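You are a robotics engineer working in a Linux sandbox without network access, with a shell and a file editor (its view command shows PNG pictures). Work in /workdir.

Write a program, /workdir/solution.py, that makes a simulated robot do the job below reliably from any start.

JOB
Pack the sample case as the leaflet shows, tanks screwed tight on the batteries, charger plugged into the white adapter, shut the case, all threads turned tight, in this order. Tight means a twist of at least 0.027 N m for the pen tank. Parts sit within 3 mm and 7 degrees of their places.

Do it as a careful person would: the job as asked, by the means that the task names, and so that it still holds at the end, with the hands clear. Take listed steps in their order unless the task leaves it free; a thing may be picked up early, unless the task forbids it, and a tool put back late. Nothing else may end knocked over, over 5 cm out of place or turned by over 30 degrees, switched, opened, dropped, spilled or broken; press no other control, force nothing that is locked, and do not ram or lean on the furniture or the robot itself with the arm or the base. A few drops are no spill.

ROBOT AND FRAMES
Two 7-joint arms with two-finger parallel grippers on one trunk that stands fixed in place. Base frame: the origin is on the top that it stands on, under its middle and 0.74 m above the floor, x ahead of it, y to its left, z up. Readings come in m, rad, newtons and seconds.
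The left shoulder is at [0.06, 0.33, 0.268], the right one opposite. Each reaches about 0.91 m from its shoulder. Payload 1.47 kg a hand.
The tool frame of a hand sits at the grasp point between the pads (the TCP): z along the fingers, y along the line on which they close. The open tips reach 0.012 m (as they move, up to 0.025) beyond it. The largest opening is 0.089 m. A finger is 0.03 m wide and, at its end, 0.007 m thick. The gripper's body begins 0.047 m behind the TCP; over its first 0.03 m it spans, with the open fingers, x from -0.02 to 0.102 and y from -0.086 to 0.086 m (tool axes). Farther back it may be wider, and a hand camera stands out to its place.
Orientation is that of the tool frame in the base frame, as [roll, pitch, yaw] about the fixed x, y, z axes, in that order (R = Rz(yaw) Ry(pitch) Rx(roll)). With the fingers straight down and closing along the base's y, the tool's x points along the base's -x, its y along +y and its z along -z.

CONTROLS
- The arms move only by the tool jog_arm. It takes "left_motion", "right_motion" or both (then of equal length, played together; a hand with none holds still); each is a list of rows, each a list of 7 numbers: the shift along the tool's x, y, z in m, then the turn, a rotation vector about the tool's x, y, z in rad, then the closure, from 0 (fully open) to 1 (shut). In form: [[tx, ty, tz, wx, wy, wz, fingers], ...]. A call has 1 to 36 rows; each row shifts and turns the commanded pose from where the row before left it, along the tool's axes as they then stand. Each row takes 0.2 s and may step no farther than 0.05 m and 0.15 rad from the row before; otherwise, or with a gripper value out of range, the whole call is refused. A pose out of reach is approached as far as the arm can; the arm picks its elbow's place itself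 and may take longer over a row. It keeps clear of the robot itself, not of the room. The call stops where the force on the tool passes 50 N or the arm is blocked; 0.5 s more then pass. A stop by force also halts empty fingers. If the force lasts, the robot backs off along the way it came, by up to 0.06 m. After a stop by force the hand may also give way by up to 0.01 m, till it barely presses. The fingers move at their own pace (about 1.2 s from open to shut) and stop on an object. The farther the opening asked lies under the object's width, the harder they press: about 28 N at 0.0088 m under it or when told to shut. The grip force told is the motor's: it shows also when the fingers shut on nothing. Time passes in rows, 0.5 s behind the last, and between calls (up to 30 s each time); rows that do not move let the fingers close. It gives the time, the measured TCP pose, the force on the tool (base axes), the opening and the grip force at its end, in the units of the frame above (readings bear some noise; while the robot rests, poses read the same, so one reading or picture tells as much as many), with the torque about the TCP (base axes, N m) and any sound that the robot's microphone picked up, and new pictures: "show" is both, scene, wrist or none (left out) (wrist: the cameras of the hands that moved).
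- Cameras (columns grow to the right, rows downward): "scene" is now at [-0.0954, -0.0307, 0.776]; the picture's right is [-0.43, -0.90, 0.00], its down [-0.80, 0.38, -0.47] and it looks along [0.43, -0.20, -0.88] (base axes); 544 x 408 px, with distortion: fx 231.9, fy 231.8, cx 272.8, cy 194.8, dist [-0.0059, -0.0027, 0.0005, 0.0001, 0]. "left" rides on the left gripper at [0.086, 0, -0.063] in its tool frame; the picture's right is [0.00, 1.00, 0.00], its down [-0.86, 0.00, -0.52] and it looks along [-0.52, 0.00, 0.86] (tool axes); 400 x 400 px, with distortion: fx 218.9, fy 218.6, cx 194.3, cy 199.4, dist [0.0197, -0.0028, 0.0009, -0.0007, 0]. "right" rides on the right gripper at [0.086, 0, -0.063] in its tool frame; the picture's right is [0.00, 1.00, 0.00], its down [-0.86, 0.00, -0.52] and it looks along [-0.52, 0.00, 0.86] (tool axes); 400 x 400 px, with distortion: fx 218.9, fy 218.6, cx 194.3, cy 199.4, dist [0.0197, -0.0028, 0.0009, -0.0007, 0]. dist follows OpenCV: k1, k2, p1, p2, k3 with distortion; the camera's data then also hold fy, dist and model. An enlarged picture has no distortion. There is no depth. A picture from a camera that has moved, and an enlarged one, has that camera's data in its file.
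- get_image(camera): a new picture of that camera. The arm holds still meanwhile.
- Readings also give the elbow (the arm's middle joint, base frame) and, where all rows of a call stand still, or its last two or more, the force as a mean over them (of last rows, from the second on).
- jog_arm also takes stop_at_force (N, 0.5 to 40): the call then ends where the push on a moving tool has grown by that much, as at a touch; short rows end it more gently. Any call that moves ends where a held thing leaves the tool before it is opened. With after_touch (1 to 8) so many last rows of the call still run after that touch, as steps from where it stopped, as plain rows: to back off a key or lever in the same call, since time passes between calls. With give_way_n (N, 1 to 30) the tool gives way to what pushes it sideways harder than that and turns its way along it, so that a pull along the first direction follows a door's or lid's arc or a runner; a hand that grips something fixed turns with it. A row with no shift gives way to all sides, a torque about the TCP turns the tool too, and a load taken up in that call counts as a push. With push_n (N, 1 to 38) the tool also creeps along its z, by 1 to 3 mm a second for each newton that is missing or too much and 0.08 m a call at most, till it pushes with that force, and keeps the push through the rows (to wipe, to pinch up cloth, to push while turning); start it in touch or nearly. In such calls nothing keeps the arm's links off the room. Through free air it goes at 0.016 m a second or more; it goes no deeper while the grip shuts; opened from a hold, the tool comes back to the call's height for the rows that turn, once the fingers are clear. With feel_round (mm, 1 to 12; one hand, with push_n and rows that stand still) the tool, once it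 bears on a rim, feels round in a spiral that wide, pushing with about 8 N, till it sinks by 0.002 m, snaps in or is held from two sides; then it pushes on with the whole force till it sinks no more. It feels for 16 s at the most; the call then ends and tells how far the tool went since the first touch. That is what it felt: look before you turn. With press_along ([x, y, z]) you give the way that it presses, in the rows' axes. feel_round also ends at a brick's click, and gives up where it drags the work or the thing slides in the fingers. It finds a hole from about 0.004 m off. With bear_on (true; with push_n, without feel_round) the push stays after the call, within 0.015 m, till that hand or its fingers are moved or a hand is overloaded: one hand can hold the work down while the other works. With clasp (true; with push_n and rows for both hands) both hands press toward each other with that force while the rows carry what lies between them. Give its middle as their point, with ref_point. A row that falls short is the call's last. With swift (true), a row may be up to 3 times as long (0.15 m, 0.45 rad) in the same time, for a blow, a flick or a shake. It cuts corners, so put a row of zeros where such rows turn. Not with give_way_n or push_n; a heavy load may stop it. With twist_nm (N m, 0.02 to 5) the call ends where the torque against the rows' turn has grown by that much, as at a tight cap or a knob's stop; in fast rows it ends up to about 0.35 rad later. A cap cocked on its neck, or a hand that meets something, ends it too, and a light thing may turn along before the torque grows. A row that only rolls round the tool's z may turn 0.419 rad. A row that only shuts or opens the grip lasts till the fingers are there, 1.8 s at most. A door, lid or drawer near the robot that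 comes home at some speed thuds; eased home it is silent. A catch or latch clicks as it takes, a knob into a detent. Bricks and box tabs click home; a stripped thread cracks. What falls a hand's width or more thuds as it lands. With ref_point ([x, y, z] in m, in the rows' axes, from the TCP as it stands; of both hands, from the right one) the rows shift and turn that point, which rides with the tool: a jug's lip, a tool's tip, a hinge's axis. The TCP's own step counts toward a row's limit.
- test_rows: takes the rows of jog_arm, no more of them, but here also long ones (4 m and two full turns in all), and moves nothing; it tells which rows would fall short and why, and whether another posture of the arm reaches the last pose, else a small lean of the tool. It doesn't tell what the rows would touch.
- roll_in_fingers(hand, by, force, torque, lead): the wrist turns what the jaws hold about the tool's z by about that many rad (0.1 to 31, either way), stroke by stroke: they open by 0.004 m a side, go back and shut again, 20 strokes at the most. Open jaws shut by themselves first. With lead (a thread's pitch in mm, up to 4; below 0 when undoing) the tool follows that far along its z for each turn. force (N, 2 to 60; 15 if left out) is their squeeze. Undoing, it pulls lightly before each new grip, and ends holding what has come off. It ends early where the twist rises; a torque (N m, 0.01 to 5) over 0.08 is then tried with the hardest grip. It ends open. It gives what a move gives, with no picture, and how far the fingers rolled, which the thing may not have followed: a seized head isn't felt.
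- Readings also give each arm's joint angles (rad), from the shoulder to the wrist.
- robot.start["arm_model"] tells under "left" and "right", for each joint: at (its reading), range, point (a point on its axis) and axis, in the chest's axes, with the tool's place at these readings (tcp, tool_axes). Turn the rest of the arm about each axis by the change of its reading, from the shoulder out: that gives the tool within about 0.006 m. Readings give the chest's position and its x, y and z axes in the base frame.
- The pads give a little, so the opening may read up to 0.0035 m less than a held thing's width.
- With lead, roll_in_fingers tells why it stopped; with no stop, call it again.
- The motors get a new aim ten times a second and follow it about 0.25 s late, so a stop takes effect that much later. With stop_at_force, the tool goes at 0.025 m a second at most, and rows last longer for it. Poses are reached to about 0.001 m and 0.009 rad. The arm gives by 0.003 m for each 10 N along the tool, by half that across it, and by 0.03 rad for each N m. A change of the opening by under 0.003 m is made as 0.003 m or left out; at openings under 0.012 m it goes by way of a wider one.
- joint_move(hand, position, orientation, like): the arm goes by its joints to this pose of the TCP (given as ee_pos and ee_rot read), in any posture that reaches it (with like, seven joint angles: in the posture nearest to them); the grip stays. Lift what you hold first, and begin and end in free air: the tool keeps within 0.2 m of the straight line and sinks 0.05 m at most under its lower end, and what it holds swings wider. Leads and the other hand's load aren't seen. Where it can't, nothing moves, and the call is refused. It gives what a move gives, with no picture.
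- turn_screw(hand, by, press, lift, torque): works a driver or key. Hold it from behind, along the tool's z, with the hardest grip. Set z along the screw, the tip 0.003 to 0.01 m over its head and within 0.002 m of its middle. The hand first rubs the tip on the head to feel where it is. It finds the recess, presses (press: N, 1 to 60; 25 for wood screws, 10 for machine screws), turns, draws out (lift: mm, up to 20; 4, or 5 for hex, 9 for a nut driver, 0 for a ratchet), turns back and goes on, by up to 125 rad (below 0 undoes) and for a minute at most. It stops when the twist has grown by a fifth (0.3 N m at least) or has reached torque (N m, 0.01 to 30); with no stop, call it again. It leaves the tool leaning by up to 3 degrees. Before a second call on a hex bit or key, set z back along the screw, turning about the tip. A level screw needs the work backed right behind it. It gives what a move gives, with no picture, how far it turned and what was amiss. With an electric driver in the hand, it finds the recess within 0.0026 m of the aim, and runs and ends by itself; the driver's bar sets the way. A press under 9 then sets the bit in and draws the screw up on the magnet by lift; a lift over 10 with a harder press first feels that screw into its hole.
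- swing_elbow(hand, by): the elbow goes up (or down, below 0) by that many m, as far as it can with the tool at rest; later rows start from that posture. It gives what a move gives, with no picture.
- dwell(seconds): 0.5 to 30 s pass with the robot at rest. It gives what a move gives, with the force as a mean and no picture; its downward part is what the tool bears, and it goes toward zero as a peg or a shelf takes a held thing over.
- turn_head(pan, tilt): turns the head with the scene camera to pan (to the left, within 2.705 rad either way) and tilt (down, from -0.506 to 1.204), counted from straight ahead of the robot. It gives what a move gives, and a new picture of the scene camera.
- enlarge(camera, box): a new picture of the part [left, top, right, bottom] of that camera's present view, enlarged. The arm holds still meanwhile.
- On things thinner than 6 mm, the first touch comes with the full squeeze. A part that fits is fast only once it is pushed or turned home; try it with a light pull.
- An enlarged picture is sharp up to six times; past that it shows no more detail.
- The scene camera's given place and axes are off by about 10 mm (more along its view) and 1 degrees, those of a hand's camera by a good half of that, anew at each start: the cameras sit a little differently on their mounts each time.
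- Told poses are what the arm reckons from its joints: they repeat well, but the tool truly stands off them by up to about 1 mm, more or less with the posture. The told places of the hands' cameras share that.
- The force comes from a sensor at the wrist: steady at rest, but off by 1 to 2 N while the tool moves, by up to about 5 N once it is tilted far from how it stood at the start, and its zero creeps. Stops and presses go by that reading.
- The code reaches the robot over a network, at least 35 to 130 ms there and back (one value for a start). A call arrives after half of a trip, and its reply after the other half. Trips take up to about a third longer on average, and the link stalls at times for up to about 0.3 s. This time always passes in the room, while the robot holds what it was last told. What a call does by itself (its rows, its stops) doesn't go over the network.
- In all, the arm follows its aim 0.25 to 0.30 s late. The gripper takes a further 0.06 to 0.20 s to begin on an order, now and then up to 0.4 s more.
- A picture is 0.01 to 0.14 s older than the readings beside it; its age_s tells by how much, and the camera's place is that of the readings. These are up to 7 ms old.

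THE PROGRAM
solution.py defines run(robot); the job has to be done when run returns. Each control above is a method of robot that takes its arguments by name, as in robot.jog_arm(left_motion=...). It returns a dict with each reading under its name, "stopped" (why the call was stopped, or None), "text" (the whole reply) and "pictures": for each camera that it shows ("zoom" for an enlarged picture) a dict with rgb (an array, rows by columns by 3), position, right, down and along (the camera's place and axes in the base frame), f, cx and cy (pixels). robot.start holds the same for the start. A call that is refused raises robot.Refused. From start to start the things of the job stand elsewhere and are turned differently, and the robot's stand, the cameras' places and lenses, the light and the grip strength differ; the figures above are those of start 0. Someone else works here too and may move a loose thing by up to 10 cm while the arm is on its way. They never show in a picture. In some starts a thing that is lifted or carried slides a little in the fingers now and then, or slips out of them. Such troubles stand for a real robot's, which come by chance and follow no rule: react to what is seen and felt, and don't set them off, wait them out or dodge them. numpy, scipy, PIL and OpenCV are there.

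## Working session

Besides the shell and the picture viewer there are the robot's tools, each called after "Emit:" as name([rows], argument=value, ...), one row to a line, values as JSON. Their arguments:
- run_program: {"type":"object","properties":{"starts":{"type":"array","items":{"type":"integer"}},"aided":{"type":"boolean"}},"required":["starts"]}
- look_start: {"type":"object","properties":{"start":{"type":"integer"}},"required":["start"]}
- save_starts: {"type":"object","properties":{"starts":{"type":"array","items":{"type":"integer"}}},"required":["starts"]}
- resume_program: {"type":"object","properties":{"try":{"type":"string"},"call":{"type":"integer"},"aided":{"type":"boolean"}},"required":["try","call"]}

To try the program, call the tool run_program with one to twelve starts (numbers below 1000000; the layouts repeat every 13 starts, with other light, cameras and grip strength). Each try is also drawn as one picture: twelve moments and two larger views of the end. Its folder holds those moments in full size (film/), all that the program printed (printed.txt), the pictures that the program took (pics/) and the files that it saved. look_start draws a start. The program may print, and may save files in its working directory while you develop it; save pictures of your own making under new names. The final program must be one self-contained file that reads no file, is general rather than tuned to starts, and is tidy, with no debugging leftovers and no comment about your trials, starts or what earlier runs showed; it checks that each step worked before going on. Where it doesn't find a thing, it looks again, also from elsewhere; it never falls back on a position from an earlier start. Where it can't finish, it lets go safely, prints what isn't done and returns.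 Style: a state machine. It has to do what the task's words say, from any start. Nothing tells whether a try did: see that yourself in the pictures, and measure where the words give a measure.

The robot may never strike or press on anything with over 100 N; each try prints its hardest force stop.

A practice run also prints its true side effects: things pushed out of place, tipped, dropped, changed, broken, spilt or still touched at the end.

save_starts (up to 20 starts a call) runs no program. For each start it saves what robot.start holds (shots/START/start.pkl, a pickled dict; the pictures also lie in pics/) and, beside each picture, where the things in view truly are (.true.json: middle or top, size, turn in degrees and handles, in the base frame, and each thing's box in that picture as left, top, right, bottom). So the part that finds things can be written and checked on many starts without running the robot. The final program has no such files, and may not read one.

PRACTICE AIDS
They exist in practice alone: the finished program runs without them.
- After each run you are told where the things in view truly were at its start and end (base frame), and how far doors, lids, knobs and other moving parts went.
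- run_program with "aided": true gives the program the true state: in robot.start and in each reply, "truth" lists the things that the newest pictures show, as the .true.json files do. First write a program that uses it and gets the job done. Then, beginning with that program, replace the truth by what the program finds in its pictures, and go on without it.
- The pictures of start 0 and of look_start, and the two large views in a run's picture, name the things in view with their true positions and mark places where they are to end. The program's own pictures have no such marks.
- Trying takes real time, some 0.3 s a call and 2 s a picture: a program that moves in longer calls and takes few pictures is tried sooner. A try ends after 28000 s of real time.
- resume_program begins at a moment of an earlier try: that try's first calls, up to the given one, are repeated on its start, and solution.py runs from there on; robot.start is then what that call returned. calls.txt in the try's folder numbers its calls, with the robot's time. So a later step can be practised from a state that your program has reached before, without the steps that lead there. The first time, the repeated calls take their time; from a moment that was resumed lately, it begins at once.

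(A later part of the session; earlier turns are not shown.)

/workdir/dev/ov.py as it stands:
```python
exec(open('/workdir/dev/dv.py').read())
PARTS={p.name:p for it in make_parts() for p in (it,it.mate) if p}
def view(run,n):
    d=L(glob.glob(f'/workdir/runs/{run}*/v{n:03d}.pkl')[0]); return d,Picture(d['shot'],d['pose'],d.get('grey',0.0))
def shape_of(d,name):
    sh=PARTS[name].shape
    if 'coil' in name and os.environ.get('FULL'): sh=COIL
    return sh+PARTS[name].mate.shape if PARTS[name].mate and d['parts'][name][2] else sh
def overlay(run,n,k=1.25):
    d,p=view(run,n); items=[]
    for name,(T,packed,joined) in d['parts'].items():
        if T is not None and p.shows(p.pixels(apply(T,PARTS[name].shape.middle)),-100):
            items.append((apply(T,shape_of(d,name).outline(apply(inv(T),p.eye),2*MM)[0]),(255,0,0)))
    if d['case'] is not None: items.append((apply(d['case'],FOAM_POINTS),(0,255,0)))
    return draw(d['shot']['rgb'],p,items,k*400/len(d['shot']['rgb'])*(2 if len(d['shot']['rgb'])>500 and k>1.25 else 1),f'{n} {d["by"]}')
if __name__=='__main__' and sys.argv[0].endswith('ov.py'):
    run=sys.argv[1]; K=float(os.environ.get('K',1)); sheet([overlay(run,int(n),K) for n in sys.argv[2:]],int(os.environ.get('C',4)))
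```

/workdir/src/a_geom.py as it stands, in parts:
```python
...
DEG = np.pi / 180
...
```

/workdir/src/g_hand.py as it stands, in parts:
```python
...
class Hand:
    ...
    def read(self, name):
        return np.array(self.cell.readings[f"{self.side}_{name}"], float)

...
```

```bash
cd /workdir && cat src/g_hand.py && cat dev/sim.py dev/mk.sh dev/probe.py dev/drop.py
```

```text
# ---------------------------------------------------------------- one hand

class Hand:
    """An arm with its gripper and camera.

    aim is the commanded pose, entry the pose in free air from which the present work began, part what the hand
    holds, and hold that part's pose in the tool frame. If the part is to be put down, set_down lists the poses that
    are preferred for that.
    """

    def __init__(self, cell, side):
        self.cell, self.side = cell, side
        self.arm = Arm(cell.readings, side)
        view = cell.readings["pictures"][side]
        self.mount = inv(self.tool) @ frame(view["position"], view["right"], view["along"])
        self.focal, self.centre, self.width = view["f"], np.array([view["cx"], view["cy"]]), len(view["rgb"])
        self.aim, self.closure, self.grey = self.tool, 0.0, None
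        self.entry = self.part = self.hold = self.held_width = self.set_down = None

    def read(self, name):
        return np.array(self.cell.readings[f"{self.side}_{name}"], float)

    @property
    def tool(self):
        pose = shift(*self.read("ee_pos"))
        pose[:3, :3] = Rotation.from_euler("xyz", self.read("ee_rot")).as_matrix()
        return pose

    @property
    def opening(self):
        return float(self.read("grip_width"))

    @property
    def held(self):
        return self.tool @ self.hold

    @property
    def other(self):
        return self.cell.hands["left" if self.side == "right" else "right"]

    @property
    def load(self):
        """Balls round the held part, in the tool frame."""
        return self.part.shape.balls(self.hold) if self.part else NO_LOAD

    def balls(self, joints):
        return np.c_[self.arm.balls(joints, np.vstack([BODY_BALLS * MM, finger_balls(self.opening), self.load]))]

    def planner(self, opening=None, load=None, other_parked=False, walls=None):
        cell, other = self.cell, self.other
        things = np.vstack([other.balls(other.parking if other_parked else other.read("joint angles")), cell.clutter()])
        return Planner(self.arm, self.read("joint angles"), opening or self.opening,
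                       self.load if load is None else load, walls or ROOM + cell.lid_boxes(), cell.floors(), things)

    def act(self, control, **arguments):
        """A control that moves this arm; tells whether it ended at a touch or twist that it was told to stop at."""
        reply = self.cell.call(control, **arguments)
        short = [text for name, text in reply.items() if "out of reach" in name]
        if reply["stopped"] or short or control == "roll_in_fingers":
            self.aim = self.tool
        if short:
            raise Trouble(f"the {self.side} hand is out of reach: {short[0]}")
        if self.part and (self.opening < 0.4 * self.held_width or "left the tool" in (reply["stopped"] or "")):
            part, pose, self.part = self.part, self.held, None
            part.pose, part.known = pose, False
            raise Trouble(f"the {part.name} slipped out of the {self.side} hand")
        if reply["stopped"] and "asked" not in reply["stopped"]:
            raise Trouble(f"the {self.side} hand was stopped: {reply['stopped']}")
        return bool(reply["stopped"])

    def jog(self, rows, **options):
        motion = [[*map(float, row), self.closure] for row in rows]
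        return self.act("jog_arm", **{f"{self.side}_motion": motion}, **options)

    def follow(self, poses, **options):
        """Move through poses that lie close together; tells whether a touch ended the move."""
        rows = [offset(np.eye(4), inv(before) @ after) for before, after in zip([self.aim] + poses, poses)]
        self.aim = poses[-1]
        return any(self.jog(rows[first:first + 36], **options) for first in range(0, len(rows), 36))

    def move(self, goal, speed=0.1, **options):
        """A straight move; tells whether a touch ended it."""
        change = offset(self.aim, goal)
        count = int(max(np.linalg.norm(change[:3]) / (0.2 * speed), np.linalg.norm(change[3:]) / 0.12)) + 1
        return self.follow([nudge(self.aim, change * step / count) for step in range(1, count + 1)], **options)

    def creep(self, goal, what):
        """A slow straight move close by other things, on which nothing should be touched."""
        if self.move(goal, 0.025, stop_at_force=6):
            raise Trouble(f"the {self.side} hand met something on its way to {what}")

    def settle(self, goal, point, tolerance=0.3 * MM):
        """A short move, corrected until a point of the tool lies where it should."""
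        self.move(goal, 0.03)
        for attempt in range(6):
            error = apply(goal, point) - apply(self.tool, point)
            if np.linalg.norm(error * (1, 1, 0.5)) < tolerance * (1 + 0.15 * attempt):
                break
            self.move(shift(*0.7 * error) @ self.aim)

    def travel(self, goal, joints):
        """Go to a pose in a chosen posture, round everything that is in the way; tells whether there was a way."""
        shunned = []
        while len(shunned) < 4 and (path := self.planner().route(joints, shunned)):
            stops, self.entry = [self.read("joint angles")], None
            for end in path:
                length = np.abs((end - stops[-1]) * (1, 1, 1, 1, 1, 1, 0.5)).max()
                stops += list(np.linspace(stops[-1], end, int(length / 0.7) + 2)[1:])
            try:
                for stop in stops[1:]:
                    self.swing(goal if stop is stops[-1] else self.arm.tool(stop), stop)
            except Refusal:
                shunned.append((self.read("joint angles") + stop) / 2)
                continue
            self.entry = goal
            return True
        return False

    def swing(self, pose, joints):
        angles = Rotation.from_matrix(pose[:3, :3]).as_euler("xyz")
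        self.act("joint_move", hand=self.side, position=pose[:3, 3].tolist(), orientation=angles.tolist(),
                 like=joints.tolist())
        self.aim = pose

    def reach(self, choices, margin=WORK_MARGIN, **setting):
        """Go to the first pose of the first choice whose further poses can then be reached in straight moves."""
        for poses in choices:
            tried = []
            for _, joints in self.planner(**setting).postures(poses, margin):
                if len(tried) < 3 and all(np.abs(joints - earlier).max() > 0.25 for earlier in tried):
                    if self.travel(poses[0], joints):
                        return poses
                    tried.append(joints)
        raise NoWay(f"the {self.side} hand finds no free posture")

    def back_out(self):
        """Return to where the present work began. Turning back comes first, as that undoes a thread."""
        self.aim = self.tool
        if self.entry is not None and not close_by(self.aim, self.entry, 2 * MM, 2 * DEG):
            for goal in (shift(*(self.aim - self.entry)[:3, 3]) @ self.entry, self.entry):
                if self.move(goal, 0.025, stop_at_force=15):
                    raise Trouble(f"the {self.side} hand is caught")

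    @property
    def parking(self):
        return np.array(OUT_OF_THE_WAY if self.side == "left" and self.part is None else PARKING[self.side])

    def park(self, joints=None):
        joints = self.parking if joints is None else np.array(joints)
        if np.abs(joints - self.read("joint angles")).max() > 0.2 and not self.travel(self.arm.tool(joints), joints):
            raise NoWay(f"the {self.side} hand finds no way to its parking place")

    def open_to(self, opening):
        self.closure = float(np.clip(1 - opening / FULL_OPENING, 0, 1))
        self.jog([np.zeros(6)])

    def grasp(self, part, pose, width):
        """Shut the fingers on a part that lies at this pose. The pads centre it and turn it parallel to themselves."""
        before = self.opening
        self.open_to(0)
        if not -3.5 * MM < self.opening - width < 1.5 * MM:
            self.open_to(before)
            raise Trouble(f"the {self.side} hand did not get hold of the {part.name}")
        hold = inv(self.tool) @ pose @ shift(*part.shape.middle)
        across, chief = hold[1, :3], np.abs(hold[1, :3]).argmax()
        gripped_side = unit(across * ((0, 1, 1) if part.is_round and chief else np.eye(3)[chief]))
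        hold = nudge(hold, np.r_[0, -hold[1, 3], 0, np.cross(hold[:3, :3] @ gripped_side, (0, 1, 0))])
        self.part, self.hold = part, hold @ shift(*-part.shape.middle)
        self.held_width, self.set_down, part.on_rack = self.opening, None, False

    def release(self, gap):
        part, pose, self.part = self.part, self.held, None
        self.open_to(self.opening + 2 * gap)
        part.pose, part.known = pose, True

    def viewing(self, point, distance, yaw, slant=0.0):
        """The pose from which the camera looks at a point, slanted from the vertical toward the heading yaw."""
        camera = shift(*point) @ turn(z=yaw) @ turn(y=slant) @ frame(distance * UP, (0, -1, 0), -UP)
        return camera @ inv(self.mount)

    def look(self, points=None, margin=0.0):
        """An enlarged picture of the points with a margin round them, or the whole view."""
        camera, low, size = self.tool @ self.mount, np.zeros(2), self.width
        if points is not None:
            local = apply(inv(camera), points)
            local[:, 2] = np.maximum(local[:, 2], 0.03)
            pixels = np.clip(self.centre + self.focal * local[:, :2] / local[:, 2:], 0, self.width)
            size = np.ptp(pixels, axis=0).max() + 2 * margin * self.focal / local[:, 2].mean()
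            size = int(np.clip(size, self.width / 6 + 1, self.width))
            low = np.clip((pixels.min(0) + pixels.max(0) - size) / 2, 0, self.width - size)
        return self.develop(self.enlarge(*map(int, low), size))

    def overview(self):
        """Nearly the whole view, sharper than one picture shows it. The first one gives the camera's grey."""
        size = int(0.44 * self.width)
        starts = self.width // 2 + 4 - size, self.width // 2 - 4
        shot = stitch([self.enlarge(left, top, size) for top in starts for left in starts])
        if self.grey is None:
            self.grey = self.develop(shot).grey()
        return self.develop(shot)

    def enlarge(self, left, top, size):
        return self.cell.call("enlarge", camera=self.side, box=[left, top, left + size, top + size])["pictures"]["zoom"]

    def develop(self, shot):
        return Picture(shot, self.tool @ self.mount, 0.0 if self.grey is None else self.grey)

    def calibrate(self):
        """Find how the camera really sits, from the edges of its own fingers, half shut and at their open stop."""
        nominal, tool, views = self.mount, np.eye(4), []
        for opening, sides, margin in ((0.031, [(1, -1)], 0.016), (FULL_OPENING, [(1,), (-1,)], 0.008)):
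            self.open_to(opening)
            opening = self.opening if opening < FULL_OPENING else opening
            for signs in sides:
                corners = [(x, sign * (opening / 2 + y), finger_tip(opening) - z)
                           for sign in signs for x in (-0.016, 0.016) for y in (0, 0.012) for z in (0, 0.025)]
                picture = self.look(apply(self.tool, corners), margin)
                picture.pose, picture.eye = nominal, nominal[:3, 3]
                views.append((picture, finger_outline(opening)))
            if len(views) == 1:
                moves = np.eye(6)[:3] * 2 * MM
                score = contrast_score(picture, *views[0][1](picture, tool), 1.2 * MM)
                tool = search(score, lattice(tool, moves, (10, 10, 10)), moves)[0][0]
            tool, share = fit(views, tool, [10 * MM] * 3 + [0.008] * 3, 1.5 * MM, prior=np.eye(4))
            if share < 0.7:
                self.mount = nominal
                raise Trouble(f"the {self.side} camera does not make out its fingers")
            self.mount = inv(tool) @ nominal


# offline kinematic mock: python3 dev/sim.py LAYOUTS [drop=NAME seed=N v=1]
exec(open('/workdir/dev/dv.py').read())
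import traceback
OPT=dict(a.split('=') for a in sys.argv[1:] if '=' in a); V=int(OPT.get('v',0)); W={}
class Pic:
    def __init__(s,h): s.eye=(h.tool@h.mount)[:3,3]
class Fake:
    class Refused(Exception): pass
    def __init__(s,n):
        s.start=L(f'/workdir/shots/{n}/start.pkl'); s.arm={k:Arm(s.start,k) for k in('left','right')}; s.q={k:np.array(s.start[k+'_joint angles']) for k in s.arm}; s.w={k:FULL_OPENING for k in s.arm}; s.n=0; s.tools={k:toolof(s.start,k) for k in s.arm}
    def reply(s,k,**x):
        s.n+=1; T=s.tools[k]; h=W['m'].cell.hands[k]
        if h.part and h.part.name==OPT.get('drop','').replace('_',' ') and not W['dropped'] and T[2,3]>.07 and W['R'].random()<.35:
            p=h.part; p.shape=COIL if p.shape is RACKED_COIL else p.shape; R=W['R']; st=p.stances(); st=st[int(OPT['st'])] if 'st' in OPT else st[R.integers(len(st))]
            for _ in range(99):
                at=T[:3,3]*(1,1,0)+np.r_[R.normal(0,.04,2),0]; at[2]=.026*(box_distance(W['case'],(.09,.126,1),at)<0)
                P=shift(*at)@turn(z=R.uniform(-np.pi,np.pi))@p.shape.resting(st); c=p.shape.balls(P)
                if (ball_distance(W['m'].cell.clutter(p),c[:,:3])>c[:,3]+.004).all() and .12<at[0]<.43 and apply(inv(W['case']),at)[0]>-.07 or abs(apply(inv(W['case']),at)[1])>.17 and .12<at[0]<.43 and (ball_distance(W['m'].cell.clutter(p),c[:,:3])>c[:,3]+.004).all(): break
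            W['true'][p]=P; W['dropped']=True; s.w[k]=0.; W['log'].append('DROP(%.2f %.2f %.2f x=%s)'%(*at,P[:3,0].round(1)))
        return {k+'_ee_pos':T[:3,3].copy(),k+'_ee_rot':Rotation.from_matrix(T[:3,:3]).as_euler('xyz'),k+'_joint angles':s.q[k],k+'_grip_width':s.w[k],'stopped':None,**x}
    def jog_arm(s,**a):
        k='left' if 'left_motion' in a else 'right'; h=W['m'].cell.hands[k]; x={}
        for r in a[k+'_motion']:
            assert np.linalg.norm(r[:3])<=.05 and np.linalg.norm(r[3:6])<=.15,r
            s.tools[k]=s.tools[k]@nudge(np.eye(4),np.array(r[:6])); q,ok=s.arm[k].solve(s.tools[k],s.q[k][None],6); s.q[k]=q[0]
            if not ok[0]: x['out of reach']='mock'; s.tools[k]=s.arm[k].tool(q[0]); break
            s.w[k]=FULL_OPENING*(1-r[6]) if r[6]<1 else W.pop('width',s.w[k] if h.part else 0.)
        g=h.planner(walls=ROOM if W['state'] in('shut','open_lid') else None).clearance(s.q[k][None],True)[0]
        if g<W['gap'][0]: W['gap']=(g,W['state'],W['m'].part and W['m'].part.name)
        return s.reply(k,**x)
    def joint_move(s,hand,position,orientation,like):
        s.q[hand]=np.array(like); s.tools[hand]=toolof({'_ee_pos':position,'_ee_rot':orientation},''); W['moves']+=1; return s.reply(hand)
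    def roll_in_fingers(s,hand,**a): return {**s.reply(hand),'stopped':'asked','fingers rolled':0.}
Cell.note=lambda self,*a: V and a[0] in('pick','detour','lid') and print('   ',*a)
Hand.look=lambda h,*a: Pic(h); Hand.overview=lambda h: Pic(h); Hand.calibrate=lambda h:0
Cell.measure_case=Cell.measure_held=lambda *a:0; Cell.sight=lambda c,p,h: h.held; check_seat=lambda *a:0; mark_contrast=lambda *a:1
def _mr(c,p,*a):
    p.known=close_by(p.pose@shift(*p.shape.middle),p.alike(W['true'][p],p.pose)@shift(*p.shape.middle),.012,9)
    if not p.known: raise Trouble(p.name+' not where it was')
Cell.measure_resting=_mr
def _fc(f,p): f.cell.case=W['case']; f.cell.case_known=True; seats(f.cell)
def _pp(f,p): f.look_at(p.centre,(.18,.24,.32),0.,(3,10,18),(0,-45,45,-90,90,-135,135)); p.level_known=True
Finder.pinpoint=_pp
def _fp(f,views,m,on_racks=False):
    for p in f.missing():
        p.pose,p.known,p.level_known,p.on_rack=W['true'][p],True,on_racks,on_racks
        if on_racks: f.cell.racks[p]=p.rack()
def _nb(f,*a):
    o=W['o']; f.bare=(box_distance(o['L'],(.125,.11,1),f.table)>.005)&(box_distance(o['R'],(.125,.11,1),f.table)>.005)&(box_distance(o['case']@shift(-.03),(.12,.126,1),f.table)>.005)&(f.table[:,0]<.45)&(f.table[:,0]>.13)
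def _fl(f):
    f.look_at(apply(f.cell.lid(75*DEG),(.12,0,0)),(.28,),heading(f.cell.case[:3,0]),(25,35)); f.cell.lid_angle=W['lid']
Finder.find_case,Finder.find_parts,Finder.note_bare,Finder.find_lid=_fc,_fp,_nb,_fl
_g=Hand.grasp
def _grasp(h,p,T,w): W['width']=w-.3*MM; _g(h,p,T,w)
Hand.grasp=_grasp
_r=Hand.release
def _rel(h,g): W['true'][h.part]=h.held; _r(h,g)
Hand.release=_rel
_mv=Hand.move
def _move(h,goal,speed=.1,**o):
    by=sys._getframe(1).f_code.co_name; f=o.get('stop_at_force'); back={'put_down':8,'place':1,'shut_lid':6}.get(by) if f else None
    if by=='plug_in' and f and f>10: h.cell.sounds.append('snap'); back=14
    if by=='shut_lid' and f: h.cell.sounds.append('click')
    if by=='start_thread':
        if f: _mv(h,shift(*.004*h.held[:3,0])@goal); return True
    if back: _mv(h,raised(goal,back*MM)); return True
    return _mv(h,goal,speed,**o)
Hand.move=_move
PenShop.strain=lambda s,a,u,f,n: f
def _wrap(name):
    f=getattr(Packer,name)
    def g(self):
        W['state']=name; t=time.time()
        if name=='open_lid': W['lid']=92*DEG; W['log'].append('OPEN')
        if V: print(name.upper(),self.part and self.part.name)
        try: return f(self)
        except Trouble as e: W['log'].append(f'{name}!{e}'); raise
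        except Exception: traceback.print_exc(); raise
        finally:
            if name=='pick':
                h=self.cell.holder(self.part); W['log'].append(self.part.name[:3]+':'+(h.side[0] if h else '-')+('*' if h and h.set_down else ''))
            if name=='put_down': W['log'].append('down')
            if time.time()-t>15: W['log'].append('[%s %.0fs]'%(name,time.time()-t))
    setattr(Packer,name,g)
for _s in State:
    if _s.name not in('PLAN','END'): _wrap(_s.name.lower())
import io,contextlib
for s in [int(a) for a in sys.argv[1:] if '=' not in a]:
    t0=time.time(); r=Fake(s%13); m=Packer(r); o=truth(s); W.update(m=m,o=o,case=o['case'],lid=(72 if s%13==8 else 99)*DEG,log=[],gap=(1,),moves=0,dropped=False,R=np.random.default_rng(s+100*int(OPT.get('seed',0))),true={p:o[BOARD[p.name][0]]@BOARD[p.name][1] for p in m.cell.parts})
    with contextlib.redirect_stdout(sys.stdout if V else io.StringIO()): m.run()
    log=W['log']
    if 'drop' in OPT:
        k=next((i for i,x in enumerate(log) if x.startswith('DROP')),0); log=[x for i,x in enumerate(log) if i>=k and (i<k+7 or '!' in x)]
    print(s,'OK' if m.is_shut else 'FAIL',' '.join(log),'| gap %.0f %s'%(W['gap'][0]*1e3,W['gap'][1:]),'calls',r.n,'moves',W['moves'],'%.0fs'%(time.time()-t0),flush=True)
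#!/bin/sh
cd /workdir; cat src/*.py "$@" > solution.py; python3 -m py_compile solution.py
import pickle as _pk, sys as _sys, time as _tm
np.set_printoptions(precision=2,suppress=True,linewidth=170)
_log=dict(n=0,calls=0,t0=_tm.time(),truth=None,t=0,pend=None); _f=open('log.txt','w')
def _say(*a): print(*[round(float(x),2) if isinstance(x,(float,np.floating)) else x for x in a],file=_f,flush=True)
Cell.note=lambda self,*a: _say('    v%d'%_log['n'],*a)
_call=Cell.call
def _flush(c):
    if _log['pend']:
        d=_log['pend']; _log['pend']=None; W=c.whereabouts()
        d.update(case=c.case,parts={p.name:(W.get(p),p.packed,p in c.items and p.mate is None) for p in c.parts}); _pk.dump(d,open('v%03d.pkl'%d['n'],'wb'))
def _c(self,control,**k):
    if control!='enlarge' or _log['pend']: _flush(self)
    r=_call(self,control,**k); _log['calls']+=1; _log['t']=r.get('t',_log['t']); _log['cell']=self
    if r.get('truth'): _log['truth']=r['truth']
    if r.get('stopped') and 'asked' not in r['stopped']: _say('    [%d] stop %s: %s'%(_log['calls'],control,r['stopped'][:250]))
    if 'heard' in r: _say('    [%d] heard %s'%(_log['calls'],r['heard']))
    return r
Cell.call=_c
_dev=Hand.develop
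def _d(self,shot):
    p=_dev(self,shot)
    if self.grey is None and _sys._getframe(1).f_code.co_name=='overview': return p
    pass; c=self.cell; _flush(c); _log['n']+=1
    _log['pend']=dict(n=_log['n'],shot={**shot,"rgb":np.clip(shot["rgb"],0,255).astype(np.uint8)},pose=p.pose,grey=0.0 if self.grey is None else self.grey,side=self.side,tool=self.tool,opening=self.opening,truth=_log['truth'],by=_sys._getframe(2).f_code.co_name,
      hands={s:(h.tool,h.opening,h.part and h.part.name,h.hold) for s,h in c.hands.items()},call=_log['calls'])
    return p
Hand.develop=_d
def _wrap(name):
    f=getattr(Packer,name)
    def g(self):
        _say('%s %s [call %d, t %.0f, real %.0f]'%(name.upper(),self.part.name if self.part else '',_log['calls'],_log['t'],_tm.time()-_log['t0']))
        try: return f(self)
        except Trouble as e: _say('  TROUBLE',e,'[call %d]'%_log['calls']); raise
        except Exception: import traceback; _say('  TROUBLE EXC',traceback.format_exc()[-700:]); raise
        finally: _flush(self.cell)
    setattr(Packer,name,g)
for _s in State:
    if _s.name not in('PLAN','END'): _wrap(_s.name.lower())
_mh=Cell.measure_held
def _mh2(self,hand,picture):
    try: _mh(self,hand,picture)
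    finally:
        if _log['truth']:
            c=apply(hand.held,hand.part.shape.middle); t=min(_log['truth'],key=lambda t:np.linalg.norm(c-t['centre']))
            _say('        true',t['name'][:12],(t['centre']-c)@hand.tool[:3,:3]*1e3,'tilt',t.get('tilt'),'vs',np.degrees(np.arccos(abs(hand.held[2,0]))))
Cell.measure_held=_mh2
_rec=Packer.recover
Packer.recover=lambda self: State.FINISH if len(self.troubles)>=_log.get("max",4) else _rec(self)
_fin=Packer.finish
def _finish(self):
    if _log['truth'] and self.cell.case is not None:
        for t in _log['truth']:
            d=apply(inv(self.cell.case),t['centre'])*1000
            if abs(d[0])<90 and abs(d[1])<125: _say('   ',t['name'],d,t.get('yaw'),t.get('tilt'))
    return _fin(self)
Packer.finish=_finish
# drop test: DROPS parts per run are let fall somewhere on their way; an item that cannot be recovered is skipped
_log['max']=99; TRIES_PER_ITEM=7; _D=dict(R=None,plan=None)
_KINDS=[['tank 1','white battery','tank 2','purple battery'],['car adapter','white adapter','charger'],['red bottle','yellow bottle','green bottle','brown bottle'],['tin','coil 1'],['coil 2','coil 3']]
_sw=Hand.swing
def _swing(self,pose,joints):
    if _D['R'] is None:
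        R=_D['R']=np.random.default_rng(int(self.cell.robot.start['pictures']['left']['rgb'].sum())); _D['plan']={str(R.choice(k)):R.uniform() for k in _KINDS}; _say('DROPS',_D['plan'])
    p=self.part
    if p and p.name in _D['plan'] and not p.loose and self.set_down is None and _D['R'].uniform()<(.3 if p.mate or 'tank' in p.name else .6):
        q=self.read('joint angles'); q=q+(joints-q)*_D['R'].uniform(.1,1); del _D['plan'][p.name]
        try: _sw(self,self.arm.tool(q),q)
        except Refusal: pass
        _say('DROP',p.name,'joined' if p in self.cell.items and not p.mate else '',self.side,apply(self.held,p.shape.middle),'in case',apply(inv(self.cell.case),apply(self.held,p.shape.middle)))
        _D['last']=p; self.cell.call('jog_arm',**{self.side+'_motion':[[0.]*6+[1-(self.opening+.008)/FULL_OPENING]]}); self.jog([np.zeros(6)])
    return _sw(self,pose,joints)
Hand.swing=_swing
def run(robot):
    m=Packer(robot); fin=Packer.finish; Packer.finish=lambda s:0; out=[]
    for _ in range(5):
        m.run()
        if m.is_shut or m.item is None: break
        it=m.item; _say('GIVE UP',it.name); out.append(it.name)
        for h in m.hands:
            try: h.back_out(); m.let_go(h)
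            except MISHAPS as e: _say('  giveup',e); h.part=None; h.open_to(.04)
        m.cell.items.remove(it); m.item=m.part=None; m.troubles=[]; m.steps=[]
    _say('RESULT',out,m.is_shut); fin(m)
import builtins; print=lambda *a,**k: builtins.print(*a,**k) if k else None
```

```bash
cd /workdir && cat dev/e8.py; sed -n 1,40p dev/t29.py; ls runs | tail -30; sed -n 555,585p runs/041_start107/calls.txt | cut -c1-220; cat runs/041_start107/printed.txt
```

```text
def run(robot):
    for pan,tilt in((-1.9,.15),(-2.6,.3),(1.7,.2)): robot.turn_head(pan=pan,tilt=tilt)
exec(open('/workdir/dev/ov.py').read())
def cell_of(d):
    m=mock(0); c=m.cell; c.case=d['case']
    for s,(tool,op,name,hold) in d['hands'].items():
        h=c.hands[s]; c.readings[s+'_ee_pos']=tool[:3,3]; c.readings[s+'_ee_rot']=Rotation.from_matrix(tool[:3,:3]).as_euler('xyz'); c.readings[s+'_grip_width']=op; h.hold=hold
        h.part=next((p for p in c.parts if p.name==name),None)
    c.items=[p for p in c.items if p.name in d['parts']]
    for p in list(c.items):
        if p.mate and d['parts'][p.name][2]: p.join_mate()
    for p in c.parts:
        T,p.packed,_=d['parts'][p.name]; p.known=T is not None; p.pose=T
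        if p.packed: p.seat=inv(c.case)@T
    return c
def views(run,by):
    for f in sorted(glob.glob(f'/workdir/runs/{run}*/v*.pkl')):
        d=L(f)
        if d['by'] in by: yield f.split('/')[-2][-2:],d,Picture(d['shot'],d['pose'],d['grey'])
if sys.argv[0].endswith('t29.py'):
  ims=[]; Cell.note=lambda *a:0; R=[]
  for s,d,p in views('026',('check_case',)):
    c=cell_of(d); before=c.case; o=case_outline(c.screen(margin=2*MM)); P=o(p,c.case)[0]
    T,share=fit([(p,o)],c.case,[0.01,0.01,0.001,0.003,0.003,0.1],2*MM)
    R.append((share,len(P),s,d['n'],d['hands'][d['side']][2],d,p,P,np.linalg.norm(offset(before,T)[:3])*1e3))
  R.sort(key=lambda r:r[0]); print([(round(r[0],2),)+r[1:5]+(round(r[8],1),) for r in R[:16]],len(R),np.median([r[0] for r in R]))
  seen=set()
  for r in R:
    if (r[2],r[4]) not in seen and len(ims)<4: seen.add((r[2],r[4])); ims.append(draw(r[5]['shot']['rgb'],r[6],[(apply(r[5]['case'],r[7]),(0,255,0))],.85,str(r[2:5])))
  sheet(ims,4)
039_start73
039_start74
039_start75
040_start69
040_start70
040_start76
040_start77
040_start78
040_start79
040_start80
040_start81
040_start84
040_start85
040_start87
040_start99
041_start100
041_start101
041_start102
041_start103
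041_start104
041_start105
041_start106
041_start107
041_start108
041_start109
041_start110
041_start111
042_start104
042_start107
042_start110
555 824.7 s jog_arm
556 826.1 s jog_arm
557 826.2 s enlarge
558 827.8 s jog_arm
559 829.5 s joint_move
560 831.1 s joint_move
561 831.2 s enlarge
562 832.3 s jog_arm
563 833.1 s jog_arm
564 834.7 s jog_arm
565 836.1 s jog_arm
566 837.7 s jog_arm
567 839.3 s joint_move
568 840.5 s joint_move
569 842.2 s joint_move
570 844.5 s joint_move
571 845.9 s jog_arm
572 848.6 s joint_move
573 850.6 s joint_move
574 850.7 s enlarge
575 850.7 s enlarge
576 850.8 s enlarge
577 850.8 s enlarge
578 857.3 s joint_move
579 860.0 s joint_move
580 862.8 s jog_arm
581 864.4 s joint_move
582 866.1 s joint_move
583 866.2 s enlarge
584 866.2 s enlarge
585 866.3 s enlarge
PLACE: the coil 2 slipped out of the left hand
PINPOINT: the coil 2 is not made out where it seemed to be
PINPOINT: the coil 2 is not made out where it seemed to be
PINPOINT: the coil 2 is not made out where it seemed to be
PINPOINT: the coil 2 is not made out where it seemed to be
PINPOINT: the coil 2 is not made out where it seemed to be
PINPOINT: the coil 2 is not made out where it seemed to be
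PINPOINT: no camera gets to the place
SEARCH: not found: coil 2
SEARCH: not found: coil 2
SEARCH: not found: coil 2
PINPOINT: no camera gets to the place
Not done: the coil 2 is not packed; the coil 3 is not packed; the case is not shut
```

```bash
cd /workdir && python3 - <<'E'
s=open('dev/sim.py').read()
s=s.replace("('shut','open_lid')","('shut','open_lid','lower_lid')")
s=s.replace("        if name=='open_lid': W['lid']=92*DEG; W['log'].append('OPEN')\n","        if name=='open_lid': W['lid']=92*DEG; W['log'].append('OPEN')\n        if name=='lower_lid': W['lid']=72*DEG; W['log'].append('LOWER')\n")
open('dev/sim.py','w').write(s)
E
dev/mk.sh; (python3 dev/sim.py 0 1 2 3 4 5 6 > /tmp/sa.txt 2>&1 & python3 dev/sim.py 7 8 9 10 11 12 > /tmp/sb.txt 2>&1; wait); cat /tmp/sa.txt /tmp/sb.txt
```

```text
0 OK tan:r whi:r tan:r pur:r car:r whi:r* down whi:l cha:l red:r yel:r gre:r bro:r tin:l coi:l coi:l coi:r | gap 9 ('pick', 'white adapter') calls 421 moves 183 19s
1 OK tan:r whi:r tan:r pur:r car:r whi:l cha:l red:r yel:r gre:r bro:r tin:l coi:r coi:r coi:r | gap 12 ('place', 'charger') calls 393 moves 165 22s
2 OK tan:r whi:r tan:r pur:r car:r whi:l cha:r red:r yel:r gre:r bro:r tin:r coi:l coi:r coi:r | gap 7 ('pick', 'charger') calls 417 moves 189 21s
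3 OK tan:r whi:r tan:r pur:r car:r whi:l cha:l red:r yel:r gre:r bro:r tin:l coi:l coi:l coi:r | gap 12 ('place', 'charger') calls 410 moves 182 19s
4 OK tan:r whi:r tan:r pur:r car:r whi:l cha:l red:r yel:r gre:r bro:r tin:l coi:l coi:r coi:r | gap 12 ('place', 'charger') calls 396 moves 168 24s
5 OK tan:r whi:r tan:r pur:r car:r whi:l cha:l red:r yel:r gre:r bro:r tin:l coi:l coi:l coi:r | gap 12 ('place', 'charger') calls 389 moves 161 18s
6 OK tan:r whi:r tan:r pur:r car:r whi:l cha:l red:r yel:r gre:r bro:r tin:l coi:l coi:r coi:r | gap 11 ('pick', 'green bottle') calls 390 moves 162 16s
7 OK tan:r whi:r tan:r pur:r car:r whi:l cha:l red:r yel:r gre:r bro:r tin:l coi:r coi:r coi:r | gap 12 ('place', 'charger') calls 396 moves 168 20s
8 OK OPEN tan:r whi:r tan:r pur:r car:l whi:l cha:l red:r yel:r gre:r bro:r tin:l coi:l coi:l coi:l | gap 7 ('place', 'tin') calls 406 moves 172 13s
9 OK tan:r whi:r tan:r pur:r car:r whi:l cha:l red:r yel:r gre:r bro:r tin:l coi:l coi:r coi:r | gap 12 ('place', 'charger') calls 408 moves 180 21s
10 OK tan:r whi:r tan:r pur:r car:r whi:l cha:l red:r yel:r gre:r bro:r tin:l coi:l coi:l coi:l | gap 10 ('pick', 'charger') calls 405 moves 177 18s
11 OK tan:r whi:r tan:r pur:r car:r whi:l cha:l red:r yel:r gre:r bro:r tin:l coi:l coi:l coi:r | gap 8 ('pick', 'car adapter') calls 388 moves 160 13s
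12 OK tan:r whi:r tan:r pur:r car:r whi:l cha:l red:r yel:r gre:r bro:r tin:l coi:l coi:r coi:r | gap 12 ('place', 'charger') calls 397 moves 169 29s
```

```bash
cd /workdir && cat dev/e9.py dev/e7.py | head -60; cat src/f_parts.py; ls shots | tr '\n' ' '; ls runs/041_start107 | head -20; cat dev/ov.py
```

```text
import pickle
def run(robot):
    cell=Cell(robot); out=[]
    for hand in cell.hands.values():
        hand.park(np.array(PARKING[hand.side]))
    for hand in cell.hands.values():
        for opening, sides, margin in ((0.014, [(1, -1)], 0.02), (0.024, [(1, -1)], 0.018),(0.031, [(1, -1)], 0.016), (FULL_OPENING, [(1,), (-1,)], 0.018)):
            hand.open_to(opening)
            for signs in sides:
                corners = [(x, sign * (hand.opening / 2 + y), finger_tip(hand.opening) - z) for sign in signs for x in (-0.016, 0.016) for y in (0, 0.012) for z in (0, 0.025)]
                dev=Hand.develop; Hand.develop=lambda s,shot:shot
                shot=hand.look(apply(hand.tool, corners), margin); Hand.develop=dev
                out.append(dict(side=hand.side,asked=opening,opening=hand.opening,shot=shot,nominal=hand.mount))
    pickle.dump(out,open('cal.pkl','wb'))
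np.set_printoptions(precision=2,suppress=True,linewidth=170)
def run(robot):
    def T(r,s):
        P=shift(*r[s+'_ee_pos']); P[:3,:3]=Rotation.from_euler('xyz',r[s+'_ee_rot']).as_matrix(); return P
    r0=robot.start; L0=T(r0,'left'); R0=T(r0,'right'); z=L0[:3,2]
    def show(tag,r):
        print(tag,'L',(T(r,'left')[:3,3]-L0[:3,3])@L0[:3,:3]*1e3,'R',(T(r,'right')[:3,3]-R0[:3,3])@L0[:3,:3]*1e3,'FL',np.array(r['left_wrist_force'])@L0[:3,:3],'FR',np.array(r['right_wrist_force'])@L0[:3,:3],r['left_grip_width'],r.get('heard'),(r['stopped'] or '')[:60])
    pic=lambda: robot.enlarge(camera='right',box=[150,150,240,240])
    show('start',r0); pic()
    r=robot.jog_arm(left_motion=[[0,0,0,0,0,3/21,1]]*21,push_n=4); show('turned',r); pic()
    r=robot.jog_arm(left_motion=[[0,0,0,0,0,0,1]]*2); show('rest',r)
    for k in range(7):
        r=robot.jog_arm(left_motion=[[0,0,-.001,0,0,0,1]]); show('pull',r)
        if k in(3,6): pic()
# ---------------------------------------------------------------- the parts

UPRIGHT = turn(y=-90 * DEG)
SQUARE_TURNS = [turn(*vector) for vector in Rotation.create_group("O").as_rotvec()]
RACK_HEIGHT = 0.02
BOTTLE_COLOURS = ("red", "yellow", "green", "brown")
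PEN_COLOURS = ("white", "purple")


def placed_at(x, y, z, yaw):
    """A pose from millimetres and degrees."""
    return shift(x * MM, y * MM, z * MM) @ turn(z=yaw * DEG)


def on_end(pose):
    return abs(pose[2, 0]) > 0.7


@dataclass(eq=False)
class Grip:
    """A pose of the tool in a part's frame, the width between the pads, and how much worse than the best it is."""
    pose: np.ndarray
    width: float
    drawback: float


def grips(width, *ways, base=np.eye(4), flipped=2.5):
    """Grips from above on something that lies along x, each with the camera toward either end.

    A way is (place of the finger's middle along x, depth of its lowest point under the axis, lean of the hand's top
    toward +x) in mm and degrees. The camera sees the part best from the side that the hand leans away from.
    """
    found = []
    for flip, (rank, (place, depth, lean)) in itertools.product((1, -1), enumerate(ways)):
        side, lean = flip * (1 if lean <= 0 else -1), lean * DEG
        height = 4 + 12 * abs(np.sin(lean)) - 4 * np.cos(lean) - depth
        pose = shift(place * MM, 0, height * MM) @ pointing_down(np.pi * (side < 0), lean * side)
        drawback = 0.6 * rank + (flipped if flip < 0 else 0)
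        found.append(Grip(base @ pose @ shift(z=-finger_tip(width * MM)), width * MM, drawback))
    return [grip for grip in found if np.isfinite(grip.drawback)]


@dataclass(eq=False)
class Part:
    """A thing to pack, and what is known of it.

    seat is its place in the case's frame, and mate the part that is still to be joined to it. mark tells its ends
    apart: a spot, the way that it faces, a step from it onto plain colour, its breadth and its contrast. height is
    that of its middle on the rack, and cradles tells where along x (mm) the rack bears it. pose is where it last
    rested, doubts holds the spots at which it was sought in vain, and failures the tool poses at which it was not
    gripped.
    """
    name: str
    shape: Shape
    colour: str
    grips: list
    seat: np.ndarray = None
    mate: object = None
    is_round: bool = True
    stands: bool = False
    mark: tuple = None
    height: float = RACK_HEIGHT
    cradles: tuple = ()
    pose: np.ndarray = None
    doubts: list = field(default_factory=list)
    failures: list = field(default_factory=list)
    known: bool = False
    level_known: bool = False
    on_rack: bool = False
    loose: bool = False
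    packed: bool = False

    @property
    def centre(self):
        return apply(self.pose, self.shape.middle)

    def rack(self):
        """Balls round the cradles and their posts, or round the bar that a coil stands in."""
        if self.shape is RACKED_COIL:
            return np.array([(*self.centre[:2], 0.004, 0.016)])
        across = np.linspace(-1, 1, 5) * (self.shape.size[1] / 2 + 0.002)
        spots = [(x * MM, y, z) for x in self.cradles for y in across for z in (-0.011, -0.005)]
        return np.c_[apply(self.pose, np.reshape(spots, (-1, 3))), np.full(len(spots), 0.003)]

    def join_mate(self):
        self.shape, self.mate = self.shape + self.mate.shape, None

    def alike(self, pose, like):
        """A measured pose; the roll of a round part cannot be seen and is taken from another."""
        return aligned(pose, like) if self.is_round else pose

    def reversed(self, pose):
        """The pose with the part's ends swapped."""
        return pose @ shift(*2 * self.shape.middle) @ turn(z=np.pi)

    def stances(self):
        """The ways in which the part can rest, the proper one first."""
        lying = [np.eye(4)] if self.is_round else [np.eye(4), turn(x=90 * DEG)]
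        standing = [turn(z=np.pi) @ UPRIGHT, inv(UPRIGHT)] if self.shape.size[0] < 0.08 else []
        return standing + lying if self.stands else lying + standing

    def uprightness(self, pose):
        """1 in the proper stance, 0 on its side, -1 upside down."""
        return round(pose[2, 0] if self.stands else abs(pose[2, 2]))

    def spare_grips(self, pose):
        """Grips across the part at rest in any pose, each with a stance in which it can set the part down again."""
        ahead = heading(pose[:3, 2 if on_end(pose) else 0])
        found = [(grip, self.stances()[0]) for grip in self.grips if self.uprightness(pose) == 1]
        for quarter in range(4):
            base = inv(pose) @ shift(*apply(pose, self.shape.middle)) @ turn(z=ahead + quarter * 90 * DEG)
            stance = max(SQUARE_TURNS, key=lambda square: np.trace(square @ base))
            tipped = turn(y=90 * DEG) @ stance
            length, width, _ = np.abs(stance[:3, :3]) @ self.shape.size / MM
            if width < 70:
                ways = [(0, 3, 0), (0, 3, -20), (0, 3, -35)] + [(-7, 3, -42)] * int(length > 45)
                found += [(grip, stance) for grip in grips(width, *ways, base=base, flipped=1.0)]
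            if width < 50 and self.uprightness(tipped) > self.uprightness(stance):
                end_to_end = abs(stance[1, 0]) > 0.5
                leaning = [(6 if end_to_end else min(7, length / 2 - 10), 5, lean) for lean in (-57, -62)]
                found += [(grip, tipped) for grip in grips(width, *leaning, base=base, flipped=np.inf)]
        return found


def make_pen(number, colour):
    tank_grips = grips(14, (27.5, 6, -25), (27.5, 6, -15), (10.5, 5, 20), flipped=np.inf)
    tank = Part(f"tank {number}", TANK, "blue", tank_grips, cradles=(5, 42))
    battery_grips = grips(14, (-15.5, 6, -25), (-14, 7, -35), (-33.5, 4.5, 25), (-34, 6, 35))
    return Part(f"{colour} battery", battery_shape(colour), colour, battery_grips, mate=tank,
                mark=((-0.016, 0, 0.007), UP, (0.006, 0, 0), 0.004, 0.25), cradles=(-73, -11))


def make_parts():
    """The parts in the leaflet's order. The seats of pens and bottles are set once their tags have been read."""
    car = Part("car adapter", CAR_ADAPTER, "black", grips(19.6, (45.5, 5, -25), (46.5, 5, -35)),
               placed_at(27.55, 109.55, 1.7, -90), cradles=(10, 48))
    adapter = Part("white adapter", ADAPTER, "white", grips(30, (18, 0, -55), (18, 0, -60), flipped=np.inf),
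                   is_round=False, mark=((0, 0, 0), (-1, 0, 0), (0, 0, 0.007), 0.006, 0.25), cradles=(4.5, 33.5))
    charger = Part("charger", CHARGER, "black", grips(20, (-9, 4, -45), (-10, 4, -52), flipped=np.inf),
                   placed_at(-34.5, 57.6, 0.6, 180), adapter, is_round=False, cradles=(-29, -4))
    bottle_grips = grips(19, (28.5, 5, -30), (29.5, 6, -35), (28, 4, -25), (30.5, 6, -45))
    bottles = [Part(f"{colour} bottle", bottle_shape(colour), colour, bottle_grips, cradles=(7, 52))
               for colour in BOTTLE_COLOURS]
    tin_grips = grips(31.4, (6, 0, -40), (6, 0, -33), (6, 0, -48), (6, 0, -56), base=shift(0.0095) @ inv(UPRIGHT))
    tin = Part("tin", TIN, "orange", tin_grips, placed_at(-50.5, 100.6, -6.7, 180) @ UPRIGHT, stands=True,
               mark=((0.0199, 0, 0), (1, 0, 0), (0, 0.0105, 0), 0.006, 0.08), height=0.014)
    coil_grips = grips(13, (0, 0, 0), base=shift(0.011) @ inv(UPRIGHT), flipped=0)
    coils = [Part(f"coil {number}", RACKED_COIL, "white", coil_grips, placed_at(63.5, y, -7.7, 90) @ UPRIGHT,
                  stands=True, mark=((0.015, 0, 0.0058), UP, (0.0034, 0, 0), 0.009, 0.25), height=0.0204)
             for number, y in enumerate(COIL_ROWS, 1)]
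    return [make_pen(*pen) for pen in enumerate(PEN_COLOURS, 1)] + [car, charger, *bottles, tin, *coils]


0 1 10 11 12 2 21 3 4 47 5 6 60 7 73 8 86 9 calls.txt
film
film.png
pics
printed.txt
solution.py
exec(open('/workdir/dev/dv.py').read())
PARTS={p.name:p for it in make_parts() for p in (it,it.mate) if p}
def view(run,n):
    d=L(glob.glob(f'/workdir/runs/{run}*/v{n:03d}.pkl')[0]); return d,Picture(d['shot'],d['pose'],d.get('grey',0.0))
def shape_of(d,name):
    sh=PARTS[name].shape
    if 'coil' in name and os.environ.get('FULL'): sh=COIL
    return sh+PARTS[name].mate.shape if PARTS[name].mate and d['parts'][name][2] else sh
def overlay(run,n,k=1.25):
    d,p=view(run,n); items=[]
    for name,(T,packed,joined) in d['parts'].items():
        if T is not None and p.shows(p.pixels(apply(T,PARTS[name].shape.middle)),-100):
            items.append((apply(T,shape_of(d,name).outline(apply(inv(T),p.eye),2*MM)[0]),(255,0,0)))
    if d['case'] is not None: items.append((apply(d['case'],FOAM_POINTS),(0,255,0)))
    return draw(d['shot']['rgb'],p,items,k*400/len(d['shot']['rgb'])*(2 if len(d['shot']['rgb'])>500 and k>1.25 else 1),f'{n} {d["by"]}')
if __name__=='__main__' and sys.argv[0].endswith('ov.py'):
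    run=sys.argv[1]; K=float(os.environ.get('K',1)); sheet([overlay(run,int(n),K) for n in sys.argv[2:]],int(os.environ.get('C',4)))
```

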